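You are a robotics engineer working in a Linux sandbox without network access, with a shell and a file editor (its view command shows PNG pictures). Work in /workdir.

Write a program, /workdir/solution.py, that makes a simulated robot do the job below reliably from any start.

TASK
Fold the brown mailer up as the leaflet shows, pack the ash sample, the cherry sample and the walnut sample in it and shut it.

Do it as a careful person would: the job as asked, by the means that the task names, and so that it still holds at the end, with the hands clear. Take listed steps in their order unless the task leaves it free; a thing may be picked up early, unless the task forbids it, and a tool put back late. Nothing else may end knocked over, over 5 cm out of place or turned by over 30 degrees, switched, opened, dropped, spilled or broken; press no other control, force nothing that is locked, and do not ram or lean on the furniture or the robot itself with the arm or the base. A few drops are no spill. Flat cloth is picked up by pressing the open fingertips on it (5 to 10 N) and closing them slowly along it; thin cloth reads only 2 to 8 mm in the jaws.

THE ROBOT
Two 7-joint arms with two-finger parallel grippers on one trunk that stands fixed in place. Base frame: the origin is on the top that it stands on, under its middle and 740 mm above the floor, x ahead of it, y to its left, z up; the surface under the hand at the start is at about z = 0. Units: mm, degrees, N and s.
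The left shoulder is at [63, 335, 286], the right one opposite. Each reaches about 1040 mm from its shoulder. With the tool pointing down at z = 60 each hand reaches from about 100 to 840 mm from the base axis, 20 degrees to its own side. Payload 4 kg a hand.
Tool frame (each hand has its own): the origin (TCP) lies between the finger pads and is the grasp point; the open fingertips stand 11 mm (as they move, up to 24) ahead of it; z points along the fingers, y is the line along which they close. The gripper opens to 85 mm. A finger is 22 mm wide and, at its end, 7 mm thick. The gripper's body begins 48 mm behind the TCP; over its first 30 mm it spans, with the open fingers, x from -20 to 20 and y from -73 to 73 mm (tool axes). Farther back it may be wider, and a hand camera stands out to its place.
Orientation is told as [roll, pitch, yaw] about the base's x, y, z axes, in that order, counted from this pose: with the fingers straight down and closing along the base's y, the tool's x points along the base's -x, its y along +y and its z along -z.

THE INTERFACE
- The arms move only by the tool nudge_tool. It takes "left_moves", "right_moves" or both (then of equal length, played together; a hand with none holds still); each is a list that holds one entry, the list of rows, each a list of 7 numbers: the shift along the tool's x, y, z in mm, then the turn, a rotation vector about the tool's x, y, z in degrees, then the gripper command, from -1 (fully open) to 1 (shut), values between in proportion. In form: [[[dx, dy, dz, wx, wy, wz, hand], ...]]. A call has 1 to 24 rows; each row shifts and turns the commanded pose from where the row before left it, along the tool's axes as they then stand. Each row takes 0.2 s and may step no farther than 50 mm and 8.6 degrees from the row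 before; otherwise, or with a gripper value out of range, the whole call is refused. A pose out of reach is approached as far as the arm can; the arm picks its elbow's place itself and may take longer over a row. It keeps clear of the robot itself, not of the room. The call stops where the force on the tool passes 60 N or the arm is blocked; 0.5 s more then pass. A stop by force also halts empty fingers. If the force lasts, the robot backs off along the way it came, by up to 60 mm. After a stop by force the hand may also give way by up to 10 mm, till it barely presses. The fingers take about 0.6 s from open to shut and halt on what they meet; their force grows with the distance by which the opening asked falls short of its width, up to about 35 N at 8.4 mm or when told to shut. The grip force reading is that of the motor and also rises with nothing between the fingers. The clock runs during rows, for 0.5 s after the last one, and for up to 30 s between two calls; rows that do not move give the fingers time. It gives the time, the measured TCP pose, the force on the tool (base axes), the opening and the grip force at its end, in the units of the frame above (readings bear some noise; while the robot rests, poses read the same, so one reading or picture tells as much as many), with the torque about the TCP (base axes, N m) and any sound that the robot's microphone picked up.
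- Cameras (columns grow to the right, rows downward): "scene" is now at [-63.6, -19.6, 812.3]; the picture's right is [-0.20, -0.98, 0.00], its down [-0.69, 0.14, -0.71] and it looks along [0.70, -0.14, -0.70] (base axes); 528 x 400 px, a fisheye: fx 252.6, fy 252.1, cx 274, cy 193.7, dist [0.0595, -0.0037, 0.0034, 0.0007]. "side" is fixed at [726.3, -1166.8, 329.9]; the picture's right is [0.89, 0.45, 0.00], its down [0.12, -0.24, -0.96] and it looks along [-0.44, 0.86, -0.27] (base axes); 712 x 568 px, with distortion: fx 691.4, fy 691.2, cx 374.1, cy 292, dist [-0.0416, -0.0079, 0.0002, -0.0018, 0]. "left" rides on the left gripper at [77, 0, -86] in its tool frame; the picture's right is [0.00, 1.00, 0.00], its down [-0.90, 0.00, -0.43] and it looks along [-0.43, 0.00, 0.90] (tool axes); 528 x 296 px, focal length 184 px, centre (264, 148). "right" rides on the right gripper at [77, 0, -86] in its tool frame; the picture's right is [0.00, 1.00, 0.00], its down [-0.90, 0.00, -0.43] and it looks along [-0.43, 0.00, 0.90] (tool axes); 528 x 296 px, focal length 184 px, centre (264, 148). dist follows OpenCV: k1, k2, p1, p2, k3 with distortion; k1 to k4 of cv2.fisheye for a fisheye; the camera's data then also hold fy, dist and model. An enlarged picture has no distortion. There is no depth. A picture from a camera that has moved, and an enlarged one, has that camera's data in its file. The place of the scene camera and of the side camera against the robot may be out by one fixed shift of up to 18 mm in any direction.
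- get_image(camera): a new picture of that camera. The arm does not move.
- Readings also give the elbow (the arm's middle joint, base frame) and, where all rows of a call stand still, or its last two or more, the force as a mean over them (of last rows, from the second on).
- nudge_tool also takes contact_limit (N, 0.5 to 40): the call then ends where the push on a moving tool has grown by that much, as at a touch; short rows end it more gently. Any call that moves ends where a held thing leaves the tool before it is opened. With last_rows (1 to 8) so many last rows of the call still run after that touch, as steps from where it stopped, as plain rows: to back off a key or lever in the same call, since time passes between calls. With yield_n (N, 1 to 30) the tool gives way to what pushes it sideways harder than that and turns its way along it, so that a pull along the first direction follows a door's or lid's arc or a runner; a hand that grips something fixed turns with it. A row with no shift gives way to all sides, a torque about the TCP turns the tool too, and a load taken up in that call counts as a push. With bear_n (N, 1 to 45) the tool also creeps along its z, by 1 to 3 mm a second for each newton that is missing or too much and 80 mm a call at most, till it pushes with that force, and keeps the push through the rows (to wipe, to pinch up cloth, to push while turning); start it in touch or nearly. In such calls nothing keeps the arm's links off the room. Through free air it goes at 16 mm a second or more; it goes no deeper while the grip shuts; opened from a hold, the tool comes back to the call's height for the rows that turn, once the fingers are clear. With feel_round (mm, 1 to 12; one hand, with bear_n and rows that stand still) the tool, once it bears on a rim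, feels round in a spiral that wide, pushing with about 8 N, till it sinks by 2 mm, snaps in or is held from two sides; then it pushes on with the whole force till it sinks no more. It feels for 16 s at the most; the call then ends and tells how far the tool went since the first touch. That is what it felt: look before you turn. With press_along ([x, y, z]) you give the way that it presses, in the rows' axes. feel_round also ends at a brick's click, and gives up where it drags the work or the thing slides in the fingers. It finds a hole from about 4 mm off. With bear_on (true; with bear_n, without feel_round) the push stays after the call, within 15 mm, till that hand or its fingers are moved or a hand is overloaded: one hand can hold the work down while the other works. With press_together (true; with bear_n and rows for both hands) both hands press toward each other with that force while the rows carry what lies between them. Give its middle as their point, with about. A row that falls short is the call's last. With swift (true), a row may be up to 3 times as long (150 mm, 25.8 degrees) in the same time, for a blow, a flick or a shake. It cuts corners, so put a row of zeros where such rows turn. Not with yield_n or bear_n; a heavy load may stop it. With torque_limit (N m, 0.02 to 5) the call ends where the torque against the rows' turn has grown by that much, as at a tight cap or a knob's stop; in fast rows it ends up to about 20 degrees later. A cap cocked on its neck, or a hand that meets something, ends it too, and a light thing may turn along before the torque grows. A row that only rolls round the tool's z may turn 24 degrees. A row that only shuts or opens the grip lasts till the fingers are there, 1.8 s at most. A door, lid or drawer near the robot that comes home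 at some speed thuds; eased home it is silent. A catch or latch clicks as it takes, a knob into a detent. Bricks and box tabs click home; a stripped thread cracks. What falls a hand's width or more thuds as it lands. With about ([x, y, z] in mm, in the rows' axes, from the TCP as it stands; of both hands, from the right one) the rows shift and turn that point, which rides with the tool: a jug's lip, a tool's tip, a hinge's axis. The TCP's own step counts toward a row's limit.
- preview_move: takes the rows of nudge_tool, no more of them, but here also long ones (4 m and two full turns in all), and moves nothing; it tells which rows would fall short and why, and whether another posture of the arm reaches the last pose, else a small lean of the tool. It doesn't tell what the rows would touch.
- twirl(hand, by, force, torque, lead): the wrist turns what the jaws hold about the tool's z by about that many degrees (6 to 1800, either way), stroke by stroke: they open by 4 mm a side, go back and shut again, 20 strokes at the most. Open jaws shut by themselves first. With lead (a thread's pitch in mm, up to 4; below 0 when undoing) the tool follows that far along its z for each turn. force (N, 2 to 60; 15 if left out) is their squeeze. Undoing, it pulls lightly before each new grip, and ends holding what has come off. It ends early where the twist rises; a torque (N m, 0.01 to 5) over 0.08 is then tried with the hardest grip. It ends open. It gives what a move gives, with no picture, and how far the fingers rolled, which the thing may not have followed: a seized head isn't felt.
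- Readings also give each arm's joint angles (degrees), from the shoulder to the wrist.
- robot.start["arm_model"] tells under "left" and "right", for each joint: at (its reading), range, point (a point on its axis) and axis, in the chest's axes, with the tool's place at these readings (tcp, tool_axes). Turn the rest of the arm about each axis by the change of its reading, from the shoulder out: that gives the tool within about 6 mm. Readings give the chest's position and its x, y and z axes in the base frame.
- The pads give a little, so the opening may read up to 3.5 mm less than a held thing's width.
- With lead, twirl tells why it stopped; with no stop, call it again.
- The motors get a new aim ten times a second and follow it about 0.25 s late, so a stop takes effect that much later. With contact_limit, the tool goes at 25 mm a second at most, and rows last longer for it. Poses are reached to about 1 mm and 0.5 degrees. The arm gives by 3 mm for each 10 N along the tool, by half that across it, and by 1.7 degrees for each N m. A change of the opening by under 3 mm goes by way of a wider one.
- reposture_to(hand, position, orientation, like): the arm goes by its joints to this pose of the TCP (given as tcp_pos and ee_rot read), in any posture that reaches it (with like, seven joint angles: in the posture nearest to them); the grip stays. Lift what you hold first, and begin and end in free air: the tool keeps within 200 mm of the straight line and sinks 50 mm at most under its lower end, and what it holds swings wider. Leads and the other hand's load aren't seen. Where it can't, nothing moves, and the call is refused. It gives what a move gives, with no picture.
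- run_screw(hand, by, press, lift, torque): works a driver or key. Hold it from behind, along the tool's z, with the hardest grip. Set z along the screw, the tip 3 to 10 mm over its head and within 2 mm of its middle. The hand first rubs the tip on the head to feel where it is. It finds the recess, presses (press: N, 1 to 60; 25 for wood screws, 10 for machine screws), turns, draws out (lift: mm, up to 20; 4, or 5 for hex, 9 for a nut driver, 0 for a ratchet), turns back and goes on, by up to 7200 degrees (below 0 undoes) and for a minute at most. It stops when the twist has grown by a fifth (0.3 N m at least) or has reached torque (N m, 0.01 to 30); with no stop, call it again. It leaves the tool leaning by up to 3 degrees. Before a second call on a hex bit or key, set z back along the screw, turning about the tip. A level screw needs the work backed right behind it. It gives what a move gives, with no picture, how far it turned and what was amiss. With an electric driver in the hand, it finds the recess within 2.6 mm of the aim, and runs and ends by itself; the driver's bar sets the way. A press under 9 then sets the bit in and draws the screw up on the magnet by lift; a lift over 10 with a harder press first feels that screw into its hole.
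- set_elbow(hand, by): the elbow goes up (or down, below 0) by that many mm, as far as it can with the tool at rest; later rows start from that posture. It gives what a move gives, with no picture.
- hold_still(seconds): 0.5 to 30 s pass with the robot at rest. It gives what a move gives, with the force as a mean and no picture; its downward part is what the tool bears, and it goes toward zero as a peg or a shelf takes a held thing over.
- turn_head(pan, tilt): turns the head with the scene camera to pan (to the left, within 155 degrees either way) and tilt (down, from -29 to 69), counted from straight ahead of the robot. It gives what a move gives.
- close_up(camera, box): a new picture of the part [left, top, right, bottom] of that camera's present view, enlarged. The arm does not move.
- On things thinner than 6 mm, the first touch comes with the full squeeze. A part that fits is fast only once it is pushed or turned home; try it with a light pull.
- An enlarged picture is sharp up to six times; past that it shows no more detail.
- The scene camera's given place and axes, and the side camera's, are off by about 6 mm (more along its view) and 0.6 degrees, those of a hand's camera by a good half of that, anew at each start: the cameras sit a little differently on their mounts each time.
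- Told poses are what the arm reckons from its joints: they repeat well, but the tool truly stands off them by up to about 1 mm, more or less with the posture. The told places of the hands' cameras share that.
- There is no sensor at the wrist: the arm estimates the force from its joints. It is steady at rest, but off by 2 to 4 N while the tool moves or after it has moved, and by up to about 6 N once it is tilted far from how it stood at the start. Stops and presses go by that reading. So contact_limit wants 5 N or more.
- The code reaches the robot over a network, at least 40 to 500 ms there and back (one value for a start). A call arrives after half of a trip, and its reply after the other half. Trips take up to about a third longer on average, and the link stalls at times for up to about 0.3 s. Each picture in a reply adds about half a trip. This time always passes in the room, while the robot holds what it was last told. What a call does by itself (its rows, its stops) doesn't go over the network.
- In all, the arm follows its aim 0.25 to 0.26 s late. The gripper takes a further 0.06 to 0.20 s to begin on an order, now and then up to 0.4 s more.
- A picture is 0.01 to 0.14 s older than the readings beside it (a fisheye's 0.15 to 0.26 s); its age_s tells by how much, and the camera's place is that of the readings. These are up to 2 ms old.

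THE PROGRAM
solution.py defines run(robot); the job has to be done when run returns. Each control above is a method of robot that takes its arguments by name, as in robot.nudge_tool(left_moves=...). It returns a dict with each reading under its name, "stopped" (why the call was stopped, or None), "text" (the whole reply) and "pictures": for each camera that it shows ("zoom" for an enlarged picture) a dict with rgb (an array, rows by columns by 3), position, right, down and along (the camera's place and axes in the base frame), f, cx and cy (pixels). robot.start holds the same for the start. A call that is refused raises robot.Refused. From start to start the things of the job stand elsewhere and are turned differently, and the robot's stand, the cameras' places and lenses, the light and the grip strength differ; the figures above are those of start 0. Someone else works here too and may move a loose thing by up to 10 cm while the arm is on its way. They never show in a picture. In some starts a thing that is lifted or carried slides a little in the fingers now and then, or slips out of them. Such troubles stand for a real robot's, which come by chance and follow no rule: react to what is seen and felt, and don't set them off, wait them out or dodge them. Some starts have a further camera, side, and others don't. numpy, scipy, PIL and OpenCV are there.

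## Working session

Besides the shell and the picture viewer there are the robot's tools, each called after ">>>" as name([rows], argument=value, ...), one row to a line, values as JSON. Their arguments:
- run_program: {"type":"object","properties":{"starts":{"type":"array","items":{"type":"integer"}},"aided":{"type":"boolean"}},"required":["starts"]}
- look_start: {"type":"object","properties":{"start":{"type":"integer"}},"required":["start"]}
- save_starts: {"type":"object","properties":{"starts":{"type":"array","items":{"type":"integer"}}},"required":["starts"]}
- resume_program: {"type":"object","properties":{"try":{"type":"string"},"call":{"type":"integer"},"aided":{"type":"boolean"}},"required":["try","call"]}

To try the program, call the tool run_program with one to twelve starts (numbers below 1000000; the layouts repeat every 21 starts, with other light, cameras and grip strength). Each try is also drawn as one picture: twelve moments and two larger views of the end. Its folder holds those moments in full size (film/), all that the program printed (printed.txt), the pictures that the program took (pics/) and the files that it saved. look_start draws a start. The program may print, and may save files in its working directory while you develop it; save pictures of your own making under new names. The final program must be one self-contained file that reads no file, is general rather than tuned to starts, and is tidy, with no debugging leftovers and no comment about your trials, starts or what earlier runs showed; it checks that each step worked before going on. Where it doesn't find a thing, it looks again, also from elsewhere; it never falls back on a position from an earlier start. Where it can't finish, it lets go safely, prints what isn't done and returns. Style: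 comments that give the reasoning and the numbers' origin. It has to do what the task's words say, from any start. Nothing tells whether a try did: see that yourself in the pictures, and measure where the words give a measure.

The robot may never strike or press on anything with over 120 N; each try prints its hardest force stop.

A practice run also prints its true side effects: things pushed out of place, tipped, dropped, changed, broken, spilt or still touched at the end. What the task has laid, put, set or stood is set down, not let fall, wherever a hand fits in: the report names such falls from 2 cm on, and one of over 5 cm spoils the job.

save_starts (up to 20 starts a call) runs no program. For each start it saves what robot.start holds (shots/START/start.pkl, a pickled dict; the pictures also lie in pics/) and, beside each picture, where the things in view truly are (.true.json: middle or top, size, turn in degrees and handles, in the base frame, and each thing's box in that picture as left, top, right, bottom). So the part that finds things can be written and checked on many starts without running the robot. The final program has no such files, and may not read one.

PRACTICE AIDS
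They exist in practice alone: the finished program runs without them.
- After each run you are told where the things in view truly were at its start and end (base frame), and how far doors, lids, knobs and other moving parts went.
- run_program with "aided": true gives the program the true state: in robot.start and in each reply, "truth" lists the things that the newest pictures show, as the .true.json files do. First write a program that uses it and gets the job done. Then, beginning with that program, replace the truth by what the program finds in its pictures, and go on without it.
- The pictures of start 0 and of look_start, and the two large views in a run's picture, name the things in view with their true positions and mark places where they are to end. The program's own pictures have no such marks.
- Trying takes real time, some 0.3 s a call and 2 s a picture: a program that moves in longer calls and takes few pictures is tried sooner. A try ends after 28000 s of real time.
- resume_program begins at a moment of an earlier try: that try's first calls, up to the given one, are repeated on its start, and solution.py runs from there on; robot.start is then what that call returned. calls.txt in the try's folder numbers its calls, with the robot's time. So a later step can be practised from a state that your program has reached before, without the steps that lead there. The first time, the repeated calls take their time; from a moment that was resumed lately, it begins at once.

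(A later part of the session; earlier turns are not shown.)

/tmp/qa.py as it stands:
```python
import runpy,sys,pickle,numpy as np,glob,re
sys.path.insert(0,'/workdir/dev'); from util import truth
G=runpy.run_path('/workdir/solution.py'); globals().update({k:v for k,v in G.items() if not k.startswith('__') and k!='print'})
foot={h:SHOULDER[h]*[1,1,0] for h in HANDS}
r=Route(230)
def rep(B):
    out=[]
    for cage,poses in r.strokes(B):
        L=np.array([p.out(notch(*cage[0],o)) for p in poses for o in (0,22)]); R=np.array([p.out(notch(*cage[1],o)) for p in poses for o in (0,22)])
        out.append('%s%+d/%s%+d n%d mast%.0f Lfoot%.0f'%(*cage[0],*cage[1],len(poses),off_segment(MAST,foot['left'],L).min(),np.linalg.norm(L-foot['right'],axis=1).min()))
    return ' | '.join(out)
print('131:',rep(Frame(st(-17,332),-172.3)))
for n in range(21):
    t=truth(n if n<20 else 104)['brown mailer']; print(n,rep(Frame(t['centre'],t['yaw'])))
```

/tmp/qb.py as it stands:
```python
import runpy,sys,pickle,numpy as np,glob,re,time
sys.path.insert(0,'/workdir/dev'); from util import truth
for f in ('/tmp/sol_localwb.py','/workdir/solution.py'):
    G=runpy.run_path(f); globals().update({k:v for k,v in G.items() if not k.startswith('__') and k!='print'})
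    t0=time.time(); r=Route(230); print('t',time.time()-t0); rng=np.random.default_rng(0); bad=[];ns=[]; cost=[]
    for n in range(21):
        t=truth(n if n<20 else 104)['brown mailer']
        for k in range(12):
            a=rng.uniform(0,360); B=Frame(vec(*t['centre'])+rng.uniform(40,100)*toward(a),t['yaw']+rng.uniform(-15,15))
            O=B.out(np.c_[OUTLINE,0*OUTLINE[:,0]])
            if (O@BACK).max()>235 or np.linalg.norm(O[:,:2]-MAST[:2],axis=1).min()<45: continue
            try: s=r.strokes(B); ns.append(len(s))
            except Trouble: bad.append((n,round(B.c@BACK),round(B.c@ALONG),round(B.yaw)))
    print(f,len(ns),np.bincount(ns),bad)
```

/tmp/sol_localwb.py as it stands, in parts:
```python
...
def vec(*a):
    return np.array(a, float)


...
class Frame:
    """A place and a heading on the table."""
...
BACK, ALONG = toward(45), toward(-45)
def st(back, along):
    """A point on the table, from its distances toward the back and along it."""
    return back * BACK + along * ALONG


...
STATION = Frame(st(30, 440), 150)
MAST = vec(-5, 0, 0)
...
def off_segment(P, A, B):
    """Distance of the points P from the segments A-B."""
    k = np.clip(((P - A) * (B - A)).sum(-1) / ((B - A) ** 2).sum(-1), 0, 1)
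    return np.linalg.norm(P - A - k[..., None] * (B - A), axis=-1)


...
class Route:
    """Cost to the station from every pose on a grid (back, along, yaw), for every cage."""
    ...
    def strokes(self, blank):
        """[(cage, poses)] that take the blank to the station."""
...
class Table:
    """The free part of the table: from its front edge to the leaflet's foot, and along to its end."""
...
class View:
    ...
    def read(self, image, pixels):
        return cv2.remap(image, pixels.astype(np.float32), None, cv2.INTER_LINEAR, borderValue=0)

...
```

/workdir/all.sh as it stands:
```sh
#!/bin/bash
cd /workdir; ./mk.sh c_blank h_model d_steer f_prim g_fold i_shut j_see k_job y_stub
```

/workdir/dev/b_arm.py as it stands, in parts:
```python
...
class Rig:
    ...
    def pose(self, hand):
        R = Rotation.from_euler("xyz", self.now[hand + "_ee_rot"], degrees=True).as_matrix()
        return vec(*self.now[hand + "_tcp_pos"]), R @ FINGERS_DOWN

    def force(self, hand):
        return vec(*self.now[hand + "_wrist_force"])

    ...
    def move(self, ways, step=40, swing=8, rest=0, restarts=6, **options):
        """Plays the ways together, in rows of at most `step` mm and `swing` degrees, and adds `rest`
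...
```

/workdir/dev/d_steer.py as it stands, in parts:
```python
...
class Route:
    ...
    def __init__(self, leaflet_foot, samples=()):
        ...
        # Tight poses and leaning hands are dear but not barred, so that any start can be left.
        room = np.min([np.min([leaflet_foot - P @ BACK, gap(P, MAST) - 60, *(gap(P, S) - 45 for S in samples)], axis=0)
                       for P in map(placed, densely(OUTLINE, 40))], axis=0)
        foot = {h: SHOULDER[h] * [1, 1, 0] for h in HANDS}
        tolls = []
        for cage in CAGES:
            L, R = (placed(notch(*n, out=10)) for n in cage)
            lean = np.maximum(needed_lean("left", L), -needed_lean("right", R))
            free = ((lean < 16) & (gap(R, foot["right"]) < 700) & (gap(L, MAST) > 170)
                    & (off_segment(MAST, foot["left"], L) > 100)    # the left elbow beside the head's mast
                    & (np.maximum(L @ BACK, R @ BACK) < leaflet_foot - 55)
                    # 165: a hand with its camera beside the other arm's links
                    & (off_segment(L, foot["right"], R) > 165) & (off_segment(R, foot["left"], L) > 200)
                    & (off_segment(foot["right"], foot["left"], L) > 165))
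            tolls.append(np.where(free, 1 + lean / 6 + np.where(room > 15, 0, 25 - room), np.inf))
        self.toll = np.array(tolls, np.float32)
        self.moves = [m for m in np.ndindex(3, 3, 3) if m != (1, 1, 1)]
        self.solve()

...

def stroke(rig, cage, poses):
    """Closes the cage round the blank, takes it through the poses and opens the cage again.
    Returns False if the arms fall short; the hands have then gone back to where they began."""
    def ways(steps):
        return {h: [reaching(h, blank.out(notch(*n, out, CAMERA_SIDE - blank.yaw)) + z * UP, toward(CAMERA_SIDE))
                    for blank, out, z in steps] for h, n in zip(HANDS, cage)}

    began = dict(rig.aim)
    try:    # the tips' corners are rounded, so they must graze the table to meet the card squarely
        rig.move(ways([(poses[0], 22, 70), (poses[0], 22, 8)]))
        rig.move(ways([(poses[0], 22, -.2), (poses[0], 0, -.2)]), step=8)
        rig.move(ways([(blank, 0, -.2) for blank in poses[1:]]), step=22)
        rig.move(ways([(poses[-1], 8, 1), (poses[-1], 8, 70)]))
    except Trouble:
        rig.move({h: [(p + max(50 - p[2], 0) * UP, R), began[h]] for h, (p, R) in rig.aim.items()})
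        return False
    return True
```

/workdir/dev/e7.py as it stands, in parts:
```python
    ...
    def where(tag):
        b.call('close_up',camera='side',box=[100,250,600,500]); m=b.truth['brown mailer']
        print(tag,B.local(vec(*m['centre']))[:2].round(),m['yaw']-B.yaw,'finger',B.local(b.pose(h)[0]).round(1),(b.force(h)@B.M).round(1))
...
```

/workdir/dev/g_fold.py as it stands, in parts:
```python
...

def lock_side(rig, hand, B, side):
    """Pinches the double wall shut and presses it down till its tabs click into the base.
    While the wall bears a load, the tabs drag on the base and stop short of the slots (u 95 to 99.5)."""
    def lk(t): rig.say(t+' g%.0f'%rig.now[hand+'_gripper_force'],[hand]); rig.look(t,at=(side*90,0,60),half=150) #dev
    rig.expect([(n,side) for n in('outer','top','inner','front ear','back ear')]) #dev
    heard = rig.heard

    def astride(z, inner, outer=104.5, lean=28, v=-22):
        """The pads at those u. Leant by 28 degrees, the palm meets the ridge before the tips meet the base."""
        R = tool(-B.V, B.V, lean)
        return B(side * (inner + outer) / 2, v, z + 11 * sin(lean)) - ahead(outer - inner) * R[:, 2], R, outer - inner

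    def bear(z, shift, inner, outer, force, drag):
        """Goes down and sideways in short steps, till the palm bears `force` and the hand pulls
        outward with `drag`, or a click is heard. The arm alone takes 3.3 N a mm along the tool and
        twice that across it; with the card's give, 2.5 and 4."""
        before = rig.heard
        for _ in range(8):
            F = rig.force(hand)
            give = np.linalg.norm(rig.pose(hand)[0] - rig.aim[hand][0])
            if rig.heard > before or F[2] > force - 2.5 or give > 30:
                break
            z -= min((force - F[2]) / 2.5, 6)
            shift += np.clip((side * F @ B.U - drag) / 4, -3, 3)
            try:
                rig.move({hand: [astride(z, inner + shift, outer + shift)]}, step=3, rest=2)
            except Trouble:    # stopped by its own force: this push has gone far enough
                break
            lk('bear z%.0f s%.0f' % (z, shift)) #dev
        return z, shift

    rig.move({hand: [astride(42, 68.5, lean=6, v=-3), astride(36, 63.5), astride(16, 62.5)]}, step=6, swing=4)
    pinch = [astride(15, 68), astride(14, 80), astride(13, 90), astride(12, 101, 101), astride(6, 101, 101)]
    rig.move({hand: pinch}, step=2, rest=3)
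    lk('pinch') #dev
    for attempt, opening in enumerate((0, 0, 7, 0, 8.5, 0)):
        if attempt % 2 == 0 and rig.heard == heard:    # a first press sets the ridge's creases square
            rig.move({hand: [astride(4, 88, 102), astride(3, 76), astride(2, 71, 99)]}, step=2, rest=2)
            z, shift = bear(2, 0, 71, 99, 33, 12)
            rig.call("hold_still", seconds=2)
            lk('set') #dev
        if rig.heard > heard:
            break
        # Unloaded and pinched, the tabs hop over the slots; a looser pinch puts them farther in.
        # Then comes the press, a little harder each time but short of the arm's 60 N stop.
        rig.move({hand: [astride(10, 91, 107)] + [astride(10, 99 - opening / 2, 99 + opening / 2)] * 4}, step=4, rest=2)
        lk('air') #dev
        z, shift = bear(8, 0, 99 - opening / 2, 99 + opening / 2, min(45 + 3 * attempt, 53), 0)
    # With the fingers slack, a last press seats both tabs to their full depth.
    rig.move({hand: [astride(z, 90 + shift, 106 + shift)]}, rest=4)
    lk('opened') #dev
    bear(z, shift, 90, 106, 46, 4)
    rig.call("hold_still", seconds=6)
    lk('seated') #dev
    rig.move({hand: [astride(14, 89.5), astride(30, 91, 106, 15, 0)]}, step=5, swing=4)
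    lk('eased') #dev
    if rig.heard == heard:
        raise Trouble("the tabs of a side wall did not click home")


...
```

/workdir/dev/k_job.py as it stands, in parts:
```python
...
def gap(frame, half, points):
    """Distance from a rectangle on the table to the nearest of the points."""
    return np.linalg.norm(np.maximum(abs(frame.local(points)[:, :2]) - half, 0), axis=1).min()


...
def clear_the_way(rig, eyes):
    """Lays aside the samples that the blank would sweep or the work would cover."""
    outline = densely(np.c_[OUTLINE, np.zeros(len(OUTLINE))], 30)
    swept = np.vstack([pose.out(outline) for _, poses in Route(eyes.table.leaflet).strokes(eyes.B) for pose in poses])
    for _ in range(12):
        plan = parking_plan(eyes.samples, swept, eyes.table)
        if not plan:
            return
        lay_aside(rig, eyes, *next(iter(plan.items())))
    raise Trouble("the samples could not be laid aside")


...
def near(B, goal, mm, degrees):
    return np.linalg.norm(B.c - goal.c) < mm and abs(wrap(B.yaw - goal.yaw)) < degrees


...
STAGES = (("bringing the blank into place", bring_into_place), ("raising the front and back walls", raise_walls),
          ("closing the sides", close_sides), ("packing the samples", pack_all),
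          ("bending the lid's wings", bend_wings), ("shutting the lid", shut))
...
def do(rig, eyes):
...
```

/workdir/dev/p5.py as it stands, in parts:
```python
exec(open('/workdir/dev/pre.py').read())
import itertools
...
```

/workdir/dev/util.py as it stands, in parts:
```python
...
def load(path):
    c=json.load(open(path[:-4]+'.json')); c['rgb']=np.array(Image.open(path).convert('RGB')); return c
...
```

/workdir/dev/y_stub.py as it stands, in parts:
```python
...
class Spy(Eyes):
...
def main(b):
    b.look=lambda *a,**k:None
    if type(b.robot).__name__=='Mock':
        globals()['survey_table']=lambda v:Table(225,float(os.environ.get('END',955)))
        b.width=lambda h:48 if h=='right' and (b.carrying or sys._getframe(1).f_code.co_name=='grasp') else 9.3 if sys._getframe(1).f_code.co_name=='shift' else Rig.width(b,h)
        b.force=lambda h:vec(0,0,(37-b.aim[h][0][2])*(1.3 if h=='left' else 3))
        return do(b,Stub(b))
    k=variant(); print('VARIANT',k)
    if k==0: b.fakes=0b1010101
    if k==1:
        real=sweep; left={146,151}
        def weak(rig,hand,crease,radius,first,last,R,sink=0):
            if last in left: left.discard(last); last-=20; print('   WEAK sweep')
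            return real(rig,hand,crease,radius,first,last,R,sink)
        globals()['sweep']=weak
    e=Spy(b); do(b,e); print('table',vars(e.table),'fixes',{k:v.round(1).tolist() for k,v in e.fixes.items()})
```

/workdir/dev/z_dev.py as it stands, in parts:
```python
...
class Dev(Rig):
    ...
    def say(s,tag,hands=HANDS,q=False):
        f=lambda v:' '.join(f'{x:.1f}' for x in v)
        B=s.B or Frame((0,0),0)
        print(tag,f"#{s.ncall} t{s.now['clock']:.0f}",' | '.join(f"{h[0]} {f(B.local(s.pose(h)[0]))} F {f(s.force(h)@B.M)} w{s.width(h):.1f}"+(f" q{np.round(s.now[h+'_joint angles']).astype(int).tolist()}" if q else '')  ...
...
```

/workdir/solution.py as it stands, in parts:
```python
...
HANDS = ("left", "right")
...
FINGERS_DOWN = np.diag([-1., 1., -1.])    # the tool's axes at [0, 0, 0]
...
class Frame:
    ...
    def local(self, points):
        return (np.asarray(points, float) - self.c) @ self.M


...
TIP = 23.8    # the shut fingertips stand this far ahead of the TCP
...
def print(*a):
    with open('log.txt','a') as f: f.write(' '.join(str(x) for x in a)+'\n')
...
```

View /workdir/runs/067_start2/film.png

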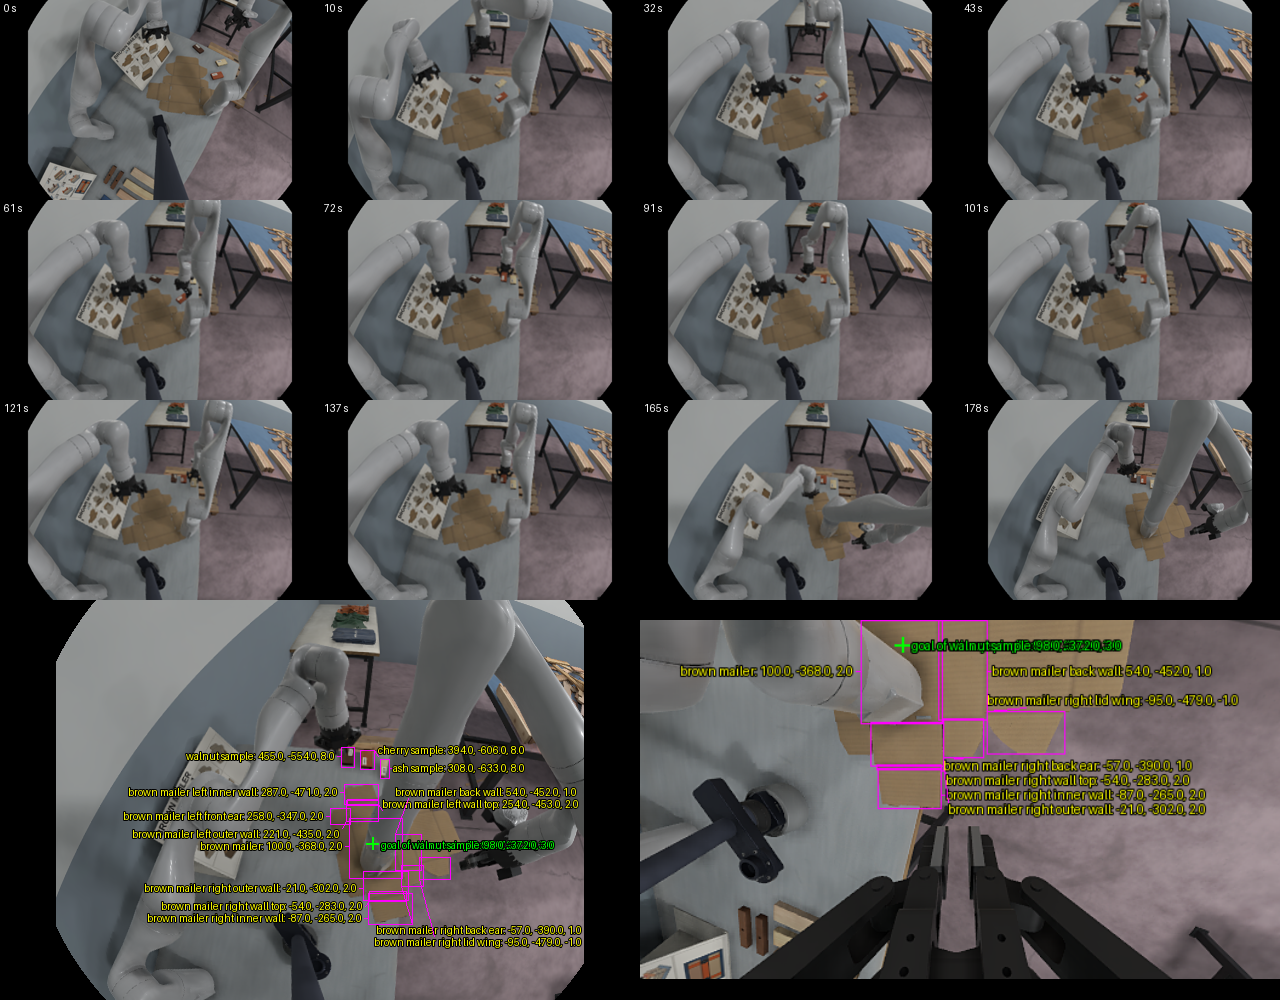

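```bash
cd /workdir && for s in 131 140 124 9; do echo == $s; grep "^steer\|^bring\|^blank\|STOP.*reach" runs/067_start$s/log.txt | cut -c1-150; done; cat > /tmp/qc.py <<'E'
import runpy,sys,pickle,numpy as np,glob,re,time
for f in ('/tmp/sol_localwb.py','/workdir/solution.py'):
    G=runpy.run_path(f); globals().update({k:v for k,v in G.items() if not k.startswith('__') and k!='print'})
    for S in ([],[vec(308,-633,0),vec(394,-606,0),vec(455,-554,0)]):
        r=Route(242,S); print(f,len(S),'cost at goal', np.where(np.isfinite(r.toll[:,13,9,0]),r.toll[:,13,9,0],0).round(1))
        for cage,poses in r.strokes(Frame(st(-10,279),-110.2)):
            print('  ',cage,[(round(p.c@BACK),round(p.c@ALONG),round(p.yaw)) for p in poses])
E
python3 /tmp/qc.py
```

```text
== 131
bring_into_place #68 t82 q0.94/397 at -120 472 -83.8  | err -0.8 -0.7 0.2 
steer #75 t92 q0.83/225 at -113 455 -98.8  | err -0.4 0.3 0.2 
blank #86 t105 q0.93/257 at -81 406 -132.1  | err 0.8 -0.3 -0.1 
steer #86 t105 q0.93/257 at -81 406 -132.1  | err 0.8 -0.3 -0.1 
blank #96 t117 q0.96/263 at -52 415 -157.8  | err 0.6 0.0 0.2 
steer #96 t117 q0.96/263 at -52 415 -157.8  | err 0.6 0.0 0.2 
blank #106 t126 q0.95/284 at -15 420 -178.9  | err 0.1 -0.5 0.1 
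steer #106 t126 q0.95/284 at -15 420 -178.9  | err 0.1 -0.5 0.1 
steer #113 t134 q0.95/285 at -5 420 173.9  | err -0.3 0.0 -0.1 
blank #123 t142 q0.89/232 at 9 424 165.1  | err -0.3 -0.4 0.1 
steer #123 t142 q0.89/232 at 9 424 165.1  | err -0.3 -0.4 0.1 
steer #130 t150 q0.87/251 at 21 433 157.2  | err -0.1 -0.2 0.2 
steer #137 t155 q0.88/262 at 27 435 154.5  | err 0.1 -0.4 -0.5 
steer #144 t160 q0.86/261 at 31 441 150.9  | err 0.5 0.2 -0.1 
steer #150 t167 q0.92/422 at 31 441 150.9  | err 0.7 0.2 -0.1 
== 140
bring_into_place #68 t76 q0.95/406 at -103 454 -53.2  | err -0.9 -0.7 -0.2 
blank #78 t86 q0.91/320 at -150 446 -72.8  | err -1.5 -1.1 0.2 
steer #78 t86 q0.91/320 at -150 446 -72.8  | err -1.5 -1.1 0.2 
blank #88 t94 q0.91/256 at -143 436 -90.5  | err -0.5 -0.9 0.5 
steer #88 t94 q0.91/256 at -143 436 -90.5  | err -0.5 -0.9 0.5 
blank #98 t103 q0.87/251 at -145 433 -98.7  | err -0.3 -0.8 0.3 
steer #98 t103 q0.87/251 at -145 433 -98.7  | err -0.3 -0.8 0.3 
blank #109 t116 q0.89/248 at -78 428 -147.6  | err 0.3 -1.8 0.4 
steer #109 t116 q0.89/248 at -78 428 -147.6  | err 0.3 -1.8 0.4 
blank #119 t127 q0.94/263 at -50 399 -172.0  | err 0.1 -1.4 -0.0 
steer #119 t127 q0.94/263 at -50 399 -172.0  | err 0.1 -1.4 -0.0 
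blank #129 t135 q0.96/288 at -26 408 179.5  | err 0.8 -0.7 -0.5 
steer #129 t135 q0.96/288 at -26 408 179.5  | err 0.8 -0.7 -0.5 
steer #136 t142 q0.95/292 at -13 419 174.4  | err 0.1 -1.5 0.4 
blank #146 t150 q0.84/228 at 2 435 164.8  | err 0.8 -0.7 -0.2 
steer #146 t150 q0.84/228 at 2 435 164.8  | err 0.8 -0.7 -0.2 
steer #153 t158 q0.83/237 at 14 442 158.1  | err 0.6 -0.8 0.1 
steer #160 t164 q0.84/245 at 19 441 155.1  | err 1.2 -0.1 0.1 
steer #167 t169 q0.84/249 at 27 440 150.7  | err 0.9 0.0 -0.3 
steer #173 t175 q0.89/406 at 27 440 150.7  | err 0.5 0.3 -0.3 
== 124
bring_into_place #68 t89 q0.95/363 at -135 482 -27.6  | err -0.4 -1.0 0.4 
steer #75 t100 q0.86/318 at -113 422 -84.0  | err 0.9 -1.6 0.0 
steer #82 t110 q0.86/254 at -93 403 -116.8  | err 0.4 -0.8 0.2 
steer #89 t123 q0.87/272 at -13 432 170.8  | err 2.3 0.9 -0.2 
steer #96 t132 q0.96/226 at 26 440 150.2  | err 1.4 1.6 0.2 
steer #102 t139 q0.94/428 at 26 440 150.2  | err 1.2 1.7 0.2 
== 9
bring_into_place #68 t76 q0.94/396 at -115 451 -55.5  | err 0.1 -0.2 -0.5 
steer #75 t84 q0.87/252 at -98 402 -112.6  | err 0.6 -0.3 0.4 
steer #82 t96 q0.91/277 at -8 431 171.2  | err -0.0 0.2 0.2 
steer #89 t105 q0.87/254 at 27 440 150.7  | err 0.3 0.8 -0.3 
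steer #95 t110 q0.92/414 at 27 441 150.8  | err 0.2 0.7 -0.2 
/tmp/sol_localwb.py 0 cost at goal [0. 0. 0. 0. 0. 1. 1. 1. 0. 0. 0. 0. 0. 0. 0. 0. 0. 0.]
   (('front', -1), ('tuck', 1)) [(-10, 279, -110), (-26, 285, -112), (-35, 298, -120), (-43, 311, -128), (-51, 326, -135), (-44, 341, -142), (-37, 358, -150), (-31, 375, -158), (-25, 393, -165), (-19, 412, -172), (-14, 431, -180), (-9, 436, 172), (-5, 442, 165)]
   (('front', 1), ('tuck', -1)) [(-5, 442, 165), (13, 433, 158), (30, 440, 150)]
/tmp/sol_localwb.py 3 cost at goal [0. 0. 0. 0. 0. 1. 1. 1. 0. 0. 0. 0. 0. 0. 0. 0. 0. 0.]
   (('front', -1), ('tuck', 1)) [(-10, 279, -110), (-26, 285, -112), (-35, 298, -120), (-43, 311, -128), (-51, 326, -135), (-44, 326, -142), (-37, 328, -150), (-31, 330, -158), (-25, 333, -165), (-4, 337, -172), (1, 341, -180)]
   (('front', 1), ('back', -1)) [(1, 341, -180), (6, 361, 172), (25, 382, 165), (28, 403, 158), (30, 425, 150), (30, 440, 150)]
/workdir/solution.py 0 cost at goal [0. 0. 0. 0. 0. 1. 1. 1. 0. 0. 0. 0. 0. 0. 0. 0. 0. 0.]
   (('front', -1), ('tuck', 1)) [(-10, 279, -110), (-26, 285, -112), (-35, 298, -120), (-43, 311, -128), (-51, 326, -135), (-44, 341, -142), (-37, 358, -150), (-31, 375, -158), (-25, 393, -165), (-19, 412, -172), (-14, 431, -180), (-9, 436, 172), (-5, 442, 165)]
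   (('front', 1), ('tuck', -1)) [(-5, 442, 165), (13, 433, 158), (30, 440, 150)]
/workdir/solution.py 3 cost at goal [0. 0. 0. 0. 0. 1. 1. 1. 0. 0. 0. 0. 0. 0. 0. 0. 0. 0.]
   (('front', -1), ('tuck', 1)) [(-10, 279, -110), (-26, 285, -112), (-35, 283, -120), (-43, 281, -128), (-58, 281, -128), (-73, 281, -128), (-88, 281, -128), (-103, 281, -128), (-118, 281, -128), (-133, 281, -128), (-148, 281, -128), (-156, 281, -135), (-164, 281, -142), (-172, 283, -150), (-181, 285, -158), (-190, 288, -165), (-184, 292, -172), (-179, 296, -180), (-174, 301, 172), (-170, 307, 165), (-167, 313, 158), (-165, 320, 150), (-149, 327, 142), (-133, 334, 135), (-119, 341, 128)]
   (('front', 1), ('tuck', -1)) [(-119, 341, 128), (-119, 356, 128), (-119, 371, 128), (-103, 379, 135), (-88, 394, 135), (-74, 402, 142), (-59, 402, 142), (-44, 402, 142), (-29, 402, 142), (-14, 402, 142), (1, 417, 142), (16, 432, 142), (30, 440, 150)]
```

```bash
cd /workdir && for d in runs/05[6-9]_* runs/06[0-7]_*; do [ -f $d/log.txt ] && echo -n "$(basename $d | sed 's/_start/:/')=$(grep -c '^steer' $d/log.txt)/$(grep -c '^blank' $d/log.txt) "; done; echo; for d in runs/062_*; do echo -n "$(basename $d) "; done; echo; ls runs/067_start140/pics | sed -n '30,70p' | tr '\n' ' '; sed -n '68,100p' runs/067_start140/calls.txt | tr '\n' ';'
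```

```text
056:10=0/0 057:10=0/0 058:0=5/1 058:1=0/0 058:2=3/0 058:3=4/1 058:4=2/0 058:5=4/0 058:6=3/0 058:7=0/0 059:6=0/0 060:6=0/0 061:1=5/1 061:11=4/0 061:12=4/0 061:13=6/2 061:14=6/1 061:15=3/0 061:18=5/1 061:4=2/0 061:5=5/0 061:6=3/0 061:7=7/2 061:8=4/0 066:104=4/0 066:111=4/1 066:124=4/0 066:131=2/1 066:133=5/0 066:140=10/5 066:143=3/0 066:146=5/1 066:158=4/0 066:25=4/1 067:111=4/1 067:124=5/0 067:131=10/4 067:140=12/7 067:2=1/1 067:6=3/0 067:9=4/0 
062_start20 062_start21 062_start22 062_start23 062_start24 062_start25 062_start30 062_start31 062_start37 062_start38 062_start40 062_start41 
021_left.png 022_right.json 022_right.png 023_right.json 023_right.png 024_left.json 024_left.png 027_right.json 027_right.png 028_zoom.json 028_zoom.png 030_zoom.json 030_zoom.png 033_right.json 033_right.png 034_zoom.json 034_zoom.png 035_zoom.json 035_zoom.png 038_right.json 038_right.png 039_zoom.json 039_zoom.png 040_zoom.json 040_zoom.png 043_zoom.json 043_zoom.png 045_zoom.json 045_zoom.png 057_zoom.json 057_zoom.png 059_zoom.json 059_zoom.png 061_zoom.json 061_zoom.png 072_zoom.json 072_zoom.png 077_zoom.json 077_zoom.png 078_left.json 078_left.png 68 76.5 s get_image;69 79.7 s nudge_tool;70 81.2 s nudge_tool;71 84.6 s nudge_tool;72 85.7 s nudge_tool;73 85.8 s close_up;74 85.9 s get_image;75 86.1 s get_image;76 86.3 s close_up;77 86.4 s get_image;78 86.5 s get_image;79 89.3 s nudge_tool;80 90.9 s nudge_tool;81 93.1 s nudge_tool;82 94.2 s nudge_tool;83 94.3 s close_up;84 94.5 s get_image;85 94.6 s get_image;86 94.8 s close_up;87 95.0 s get_image;88 95.1 s get_image;89 98.2 s nudge_tool;90 99.8 s nudge_tool;91 102.0 s nudge_tool;92 103.3 s nudge_tool;93 103.3 s close_up;94 103.5 s get_image;95 103.6 s get_image;96 103.8 s close_up;97 104.0 s get_image;98 104.1 s get_image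;99 107.2 s nudge_tool;100 108.8 s nudge_tool;
```

```bash
cd /workdir && cat > /tmp/qd.py <<'E'
import runpy,sys,pickle,numpy as np,glob,cv2
G=runpy.run_path('/workdir/solution.py'); globals().update({k:v for k,v in G.items() if not k.startswith('__') and k!='print'})
for run in sys.argv[1:]:
  print(run)
  for f in sorted(glob.glob(f'/workdir/runs/{run}/v*_blank.pkl')):
    d=pickle.load(open(f,'rb')); g=d['guess']; B=d['B']
    if not d['pics'] or g is None: continue
    now=d['pics'][0]['now']; F=Frame(*g); Bf=Frame(*B)
    s=''
    for h in HANDS:
        R=Rotation.from_euler('xyz',now[h+'_ee_rot'],degrees=True).as_matrix()@FINGERS_DOWN; tip=vec(*now[h+'_tcp_pos'])+TIP*R[:,2]
        if tip[2]<100: s+=f" | {h[0]} plan {F.local(tip)[:2].round()} real {Bf.local(tip)[:2].round()} lean {np.degrees(np.arccos(-R[2,2])):.0f}"
    print(f[-14:-10],f'plan {F.c@BACK:.0f} {F.c@ALONG:.0f} {F.yaw:.0f} real {Bf.c@BACK:.0f} {Bf.c@ALONG:.0f} {Bf.yaw:.0f}',s)
E
python3 /tmp/qd.py 067_start140 067_start131 067_start2 067_start124 066_start140
```

```text
067_start140
v002 plan -103 455 -53 real -103 454 -53 
v003 plan -103 454 -53 real -103 454 -53 
v013 plan -103 454 -53 real -103 454 -53 
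v026 plan -5 427 165 real -13 419 174  | l plan [-176.  -78.] real [-198.  -49.] lean 7 | r plan [110. 254.] real [139. 232.] lean 12
v029 plan 30 440 150 real 14 442 158  | l plan [175. -76.] real [ 159. -116.] lean 0 | r plan [-174.   75.] real [-166.   83.] lean 0
v030 plan 30 440 150 real 19 441 155  | l plan [175. -76.] real [ 165. -101.] lean 0 | r plan [-174.   74.] real [-169.   79.] lean 0
v031 plan 30 440 150 real 27 440 151  | l plan [176. -76.] real [174. -81.] lean 0 | r plan [-175.   75.] real [-175.   75.] lean 0
v032 plan 27 440 151 real 27 440 151 
067_start131
v002 plan -120 474 -84 real -120 472 -84 
v003 plan -120 472 -84 real -119 472 -84 
v013 plan -119 472 -84 real -120 472 -84 
v014 plan -108 453 -105 real -113 455 -99  | l plan [-141.  142.] real [-130.  158.] lean 3 | r plan [107. 260.] real [129. 249.] lean 0
v021 plan -5 427 165 real -5 420 174  | l plan [-176.  -78.] real [-192.  -45.] lean 6 | r plan [110. 253.] real [142. 239.] lean 12
v024 plan 30 440 150 real 21 433 157  | l plan [175. -76.] real [ 154. -103.] lean 0 | r plan [-176.   75.] real [-176.   91.] lean 0
v025 plan 30 440 150 real 27 435 155  | l plan [175. -77.] real [163. -91.] lean 0 | r plan [-176.   75.] real [-175.   88.] lean 0
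v026 plan 30 440 150 real 31 441 151  | l plan [175. -76.] real [175. -79.] lean 0 | r plan [-176.   75.] real [-174.   78.] lean 0
v027 plan 31 441 151 real 31 441 151 
067_start2
v002 plan -11 277 -110 real -10 280 -110 
v003 plan -10 280 -110 real -10 280 -110 
v027 plan -10 280 -110 real -10 279 -110 
067_start124
v002 plan -134 480 -28 real -135 482 -28 
v003 plan -135 482 -28 real -135 482 -28 
v013 plan -135 482 -28 real -135 482 -28 
v014 plan -89 416 -90 real -113 422 -84  | l plan [-110.  260.] real [-102.  285.] lean 3 | r plan [138. 141.] real [133. 141.] lean 0
v015 plan -80 403 -120 real -93 403 -117  | l plan [-139.  140.] real [-144.  152.] lean 2 | r plan [105. 262.] real [107. 259.] lean 0
v016 plan -5 442 165 real -13 432 171  | l plan [-177.  -78.] real [-197.  -60.] lean 9 | r plan [110. 254.] real [122. 241.] lean 10
v017 plan 30 440 150 real 26 440 150  | l plan [174. -76.] real [173. -80.] lean 0 | r plan [-111.  256.] real [-111.  253.] lean 0
v018 plan 26 440 150 real 26 440 150 
066_start140
v002 plan -103 455 -53 real -103 454 -53 
v003 plan -103 454 -53 real -103 454 -53 
v013 plan -103 454 -53 real -104 454 -53 
v024 plan -5 442 165 real -20 444 175  | l plan [-176.  -78.] real [-195.  -59.] lean 9 | r plan [110. 254.] real [144. 218.] lean 10
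v025 plan -5 442 165 real -6 446 169  | l plan [-176.  -77.] real [-178.  -66.] lean 9 | r plan [111. 254.] real [133. 242.] lean 10
v026 plan 30 440 150 real 11 434 156  | l plan [174. -75.] real [ 153. -109.] lean 0 | r plan [-110.  257.] real [-95. 252.] lean 0
v027 plan 30 440 150 real 25 441 151  | l plan [174. -75.] real [173. -82.] lean 0 | r plan [-176.   76.] real [-175.   73.] lean 0
v028 plan 25 441 151 real 25 442 151 
```

```bash
cd /workdir && cat > /tmp/e3.py <<'E'
def sub(f,a,b):
    p='/workdir/dev/'+f+'.py'; t=open(p).read(); assert t.count(a)==1,(f,a,t.count(a)); open(p,'w').write(t.replace(a,b))
sub('d_steer','''            free = ((lean < 16) & (gap(R, foot["right"]) < 700) & (gap(L, MAST) > 170)
                    & (off_segment(MAST, foot["left"], L) > 100)    # the left elbow beside the head's mast
                    & (np.maximum(L @ BACK, R @ BACK) < leaflet_foot - 55)
''','''            # Within 105 of the head's mast the left elbow has to swing aside, which it can by some 45.
            swing = np.maximum(105 - off_segment(MAST, foot["left"], L), 0)
            free = ((lean < 16) & (swing < 45) & (gap(R, foot["right"]) < 700) & (gap(L, MAST) > 170)
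                    & (np.maximum(L @ BACK, R @ BACK) < leaflet_foot - 55)
                    & (np.minimum(L @ BACK, R @ BACK) > Table.front - 30)    # farther out the card droops
''')
sub('d_steer','1 + lean / 6 + np.where','1 + lean / 6 + swing / 10 + np.where')
sub('d_steer','''    try:    # the tips' corners are rounded, so they must graze the table to meet the card squarely
        rig.move(ways([(poses[0], 22, 70), (poses[0], 22, 8)]))
        rig.move(ways([(poses[0], 22, -.2), (poses[0], 0, -.2)]), step=8)
        rig.move(ways([(blank, 0, -.2) for blank in poses[1:]]), step=22)
''','''    try:
        rig.move(ways([(poses[0], 22, 70), (poses[0], 22, 8)]))
        rig.move(ways([(poses[0], 22, GRAZE), (poses[0], 0, GRAZE)]), step=8)
        rig.say('  caged') #dev
        rig.move(ways([(blank, 0, GRAZE) for blank in poses[1:]]), step=22)
        rig.say('  moved') #dev
        print('   plan %.0f %.0f %.0f' % (poses[-1].c @ BACK, poses[-1].c @ ALONG, poses[-1].yaw), cage, len(poses)) #dev
''')
sub('d_steer','''

def stroke(rig''','''# The tips' corners are rounded, so they ride up onto the card unless they graze the table, and the
# tool may stand 1 mm higher than told. At 3.3 N a mm, this aim below the table is a light touch.
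GRAZE = -1.5


def stroke(rig''')
sub('k_job','''    for _ in range(12):
        if near(eyes.B, STATION, 12, 4):''','''    for _ in range(25):
        if near(eyes.B, STATION, 12, 4):''')
# lock_side
sub('g_fold','''    def bear(z, shift, inner, outer, force, drag):
        """Goes down and sideways in short steps, till the palm bears `force` and the hand pulls
        outward with `drag`, or a click is heard. The arm alone takes 3.3 N a mm along the tool and
        twice that across it; with the card's give, 2.5 and 4."""
        before = rig.heard
        for _ in range(8):
            F = rig.force(hand)
            give = np.linalg.norm(rig.pose(hand)[0] - rig.aim[hand][0])
            if rig.heard > before or F[2] > force - 2.5 or give > 30:
                break
''','''    def bear(z, shift, inner, outer, force, drag, clicks):
        """Goes down and sideways in short steps, till the palm bears `force` and the hand pulls
        outward with `drag`, or more than so many clicks have been heard. The arm alone takes
        3.3 N a mm along the tool and twice that across it; with the card's give, 2.5 and 4."""
        for _ in range(8):
            F = rig.force(hand)
            give = np.linalg.norm(rig.pose(hand)[0] - rig.aim[hand][0])
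            if rig.heard > clicks or F[2] > force - 2.5 or give > 30:
                break
''')
sub('g_fold','''            except Trouble:    # stopped by its own force: this push has gone far enough
                break
''','''            except Trouble:    # stopped by its own force: this push has gone far enough
                return RIDGE, shift
''')
sub('g_fold','bear(2, 0, 71, 99, 33, 12)','bear(2, 0, 71, 99, 33, 12, heard)')
sub('g_fold','bear(8, 0, 99 - opening / 2, 99 + opening / 2, min(45 + 3 * attempt, 53), 0)','bear(RIDGE, 0, 99 - opening / 2, 99 + opening / 2, min(45 + 3 * attempt, 53), 0, heard)')
sub('g_fold','''    rig.move({hand: [astride(z, 90 + shift, 106 + shift)]}, rest=4)
    lk('opened') #dev
    bear(z, shift, 90, 106, 46, 4)
''','''    try:
        rig.move({hand: [astride(z, 90 + shift, 106 + shift)]}, rest=4)
    except Trouble:    # after a stop by force the hand barely presses
        z = RIDGE
    lk('opened') #dev
    bear(z, shift, 90, 106, 46, 4, rig.heard)
''')
sub('g_fold','''def lock_side(''','''RIDGE = 8    # the height of the fingertips, astride a side wall, at which the palm meets its ridge


def lock_side(''')
E
python3 /tmp/e3.py; cp /tmp/y_stub_plain.py dev/y_stub.py; python3 - <<'E'
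p='/workdir/dev/y_stub.py'; t=open(p).read()
t=t.replace('''    e=Spy(b); do(b,e)''','''    globals()['STAGES']=STAGES[:1]
    e=Spy(b); do(b,e)''')
open(p,'w').write(t)
E
./all.sh; python3 /tmp/qc.py | tail -6; python3 /tmp/qa.py; python3 /tmp/qb.py | tail -1
```

```text
/workdir/solution.py 0 cost at goal [0. 0. 0. 0. 0. 1. 1. 1. 0. 0. 0. 0. 0. 0. 0. 0. 0. 0.]
   (('front', -1), ('tuck', 1)) [(-10, 279, -110), (-26, 285, -112), (-35, 298, -120), (-43, 311, -128), (-51, 326, -135), (-44, 341, -142), (-37, 358, -150), (-31, 375, -158), (-25, 393, -165), (-19, 412, -172), (-14, 431, -180), (-9, 436, 172), (-5, 442, 165)]
   (('front', 1), ('tuck', -1)) [(-5, 442, 165), (13, 433, 158), (30, 440, 150)]
/workdir/solution.py 3 cost at goal [0. 0. 0. 0. 0. 1. 1. 1. 0. 0. 0. 0. 0. 0. 0. 0. 0. 0.]
   (('front', -1), ('tuck', 1)) [(-10, 279, -110), (-26, 285, -112), (-35, 298, -120), (-43, 311, -128), (-51, 326, -135), (-44, 326, -142), (-37, 328, -150), (-31, 330, -158), (-25, 333, -165), (-4, 337, -172), (1, 341, -180)]
   (('front', 1), ('back', -1)) [(1, 341, -180), (6, 361, 172), (10, 367, 165), (13, 388, 158), (13, 403, 158), (30, 425, 150), (30, 440, 150)]
131: front+1/back-1 n7 mast44 Lfoot135
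0 tuck-1/wing+1 n12 mast174 Lfoot264 | front-1/tuck+1 n14 mast122 Lfoot186 | front+1/tuck-1 n3 mast123 Lfoot166
1 back-1/front+1 n8 mast164 Lfoot207 | front-1/tuck+1 n13 mast165 Lfoot216 | front+1/tuck-1 n3 mast123 Lfoot166
2 front-1/tuck+1 n14 mast152 Lfoot295 | front+1/tuck-1 n3 mast123 Lfoot166
3 back+1/front-1 n15 mast144 Lfoot192 | front+1/back-1 n6 mast169 Lfoot249
4 front+1/back-1 n10 mast169 Lfoot249
5 wing-1/tuck+1 n5 mast206 Lfoot307 | front-1/tuck+1 n13 mast151 Lfoot195 | front+1/tuck-1 n3 mast123 Lfoot166
6 back-1/front+1 n3 mast206 Lfoot295 | front-1/tuck+1 n14 mast149 Lfoot197 | front+1/tuck-1 n3 mast123 Lfoot166
7 tuck-1/front+1 n5 mast126 Lfoot177 | wing+1/front-1 n11 mast158 Lfoot197 | front+1/back-1 n10 mast169 Lfoot249
8 wing-1/front+1 n9 mast174 Lfoot227 | front-1/tuck+1 n14 mast141 Lfoot183 | front+1/tuck-1 n3 mast123 Lfoot166
9 wing-1/wing+1 n9 mast182 Lfoot245 | front-1/tuck+1 n12 mast167 Lfoot233 | front+1/tuck-1 n3 mast123 Lfoot166
10 back+1/front-1 n13 mast144 Lfoot192 | front+1/back-1 n6 mast169 Lfoot249
11 wing-1/wing+1 n10 mast188 Lfoot256 | front-1/tuck+1 n12 mast167 Lfoot233 | front+1/tuck-1 n3 mast123 Lfoot166
12 wing-1/front+1 n9 mast166 Lfoot213 | front-1/tuck+1 n14 mast137 Lfoot182 | front+1/tuck-1 n3 mast123 Lfoot166
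13 tuck-1/wing+1 n9 mast193 Lfoot267 | front-1/tuck+1 n14 mast132 Lfoot182 | front+1/tuck-1 n3 mast123 Lfoot166
14 wing-1/wing+1 n10 mast185 Lfoot252 | front-1/tuck+1 n12 mast167 Lfoot233 | front+1/tuck-1 n3 mast123 Lfoot166
15 back+1/front-1 n11 mast151 Lfoot207 | front+1/back-1 n6 mast169 Lfoot249
16 wing-1/wing+1 n6 mast212 Lfoot317 | front-1/tuck+1 n13 mast165 Lfoot224 | front+1/tuck-1 n3 mast123 Lfoot166
17 front-1/tuck+1 n5 mast231 Lfoot381 | front+1/tuck-1 n3 mast123 Lfoot166
18 tuck-1/wing+1 n10 mast207 Lfoot303 | front-1/tuck+1 n14 mast127 Lfoot183 | front+1/tuck-1 n3 mast123 Lfoot166
19 tuck-1/wing+1 n11 mast190 Lfoot271 | front-1/tuck+1 n14 mast132 Lfoot182 | front+1/tuck-1 n3 mast123 Lfoot166
20 wing-1/wing+1 n10 mast176 Lfoot233 | front-1/tuck+1 n12 mast167 Lfoot233 | front+1/tuck-1 n3 mast123 Lfoot166
/workdir/solution.py 162 [  0  11  28 123] [(2, -58, 228, -102), (2, -66, 246, -98), (7, -215, 539, -8), (7, -218, 538, -3), (17, -146, 445, -179)]
```

```bash
cd /workdir && cat > /tmp/e4.py <<'E'
def sub(f,a,b):
    p='/workdir/dev/'+f+'.py'; t=open(p).read(); assert t.count(a)==1,(f,a,t.count(a)); open(p,'w').write(t.replace(a,b))
sub('d_steer','''                    & (np.minimum(L @ BACK, R @ BACK) > Table.front - 30)    # farther out the card droops
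''','')
sub('d_steer','''            free = ((lean < 16) & (swing''','''            beyond = np.maximum(Table.front - 15 - np.minimum(L @ BACK, R @ BACK), 0)    # there the card droops
            free = ((lean < 16) & (swing''')
sub('d_steer','swing / 10 + np.where','swing / 10 + beyond + np.where')
E
python3 /tmp/e4.py; ./all.sh; python3 /tmp/qc.py | tail -3; python3 /tmp/qb.py | tail -1; python3 dry.py 2
```

```text
/workdir/solution.py 3 cost at goal [0. 0. 0. 0. 0. 1. 1. 1. 0. 0. 0. 0. 0. 0. 0. 0. 0. 0.]
   (('front', -1), ('tuck', 1)) [(-10, 279, -110), (-26, 285, -112), (-35, 298, -120), (-43, 311, -128), (-51, 326, -135), (-44, 326, -142), (-37, 328, -150), (-31, 330, -158), (-25, 333, -165), (-4, 337, -172), (1, 341, -180)]
   (('front', 1), ('back', -1)) [(1, 341, -180), (6, 361, 172), (10, 367, 165), (13, 388, 158), (13, 403, 158), (30, 425, 150), (30, 440, 150)]
/workdir/solution.py 165 [  0  10  29 124   2] [(2, -58, 228, -102), (2, -66, 246, -98)]
ok
calls 304 clock 607 elbow s max 328
```

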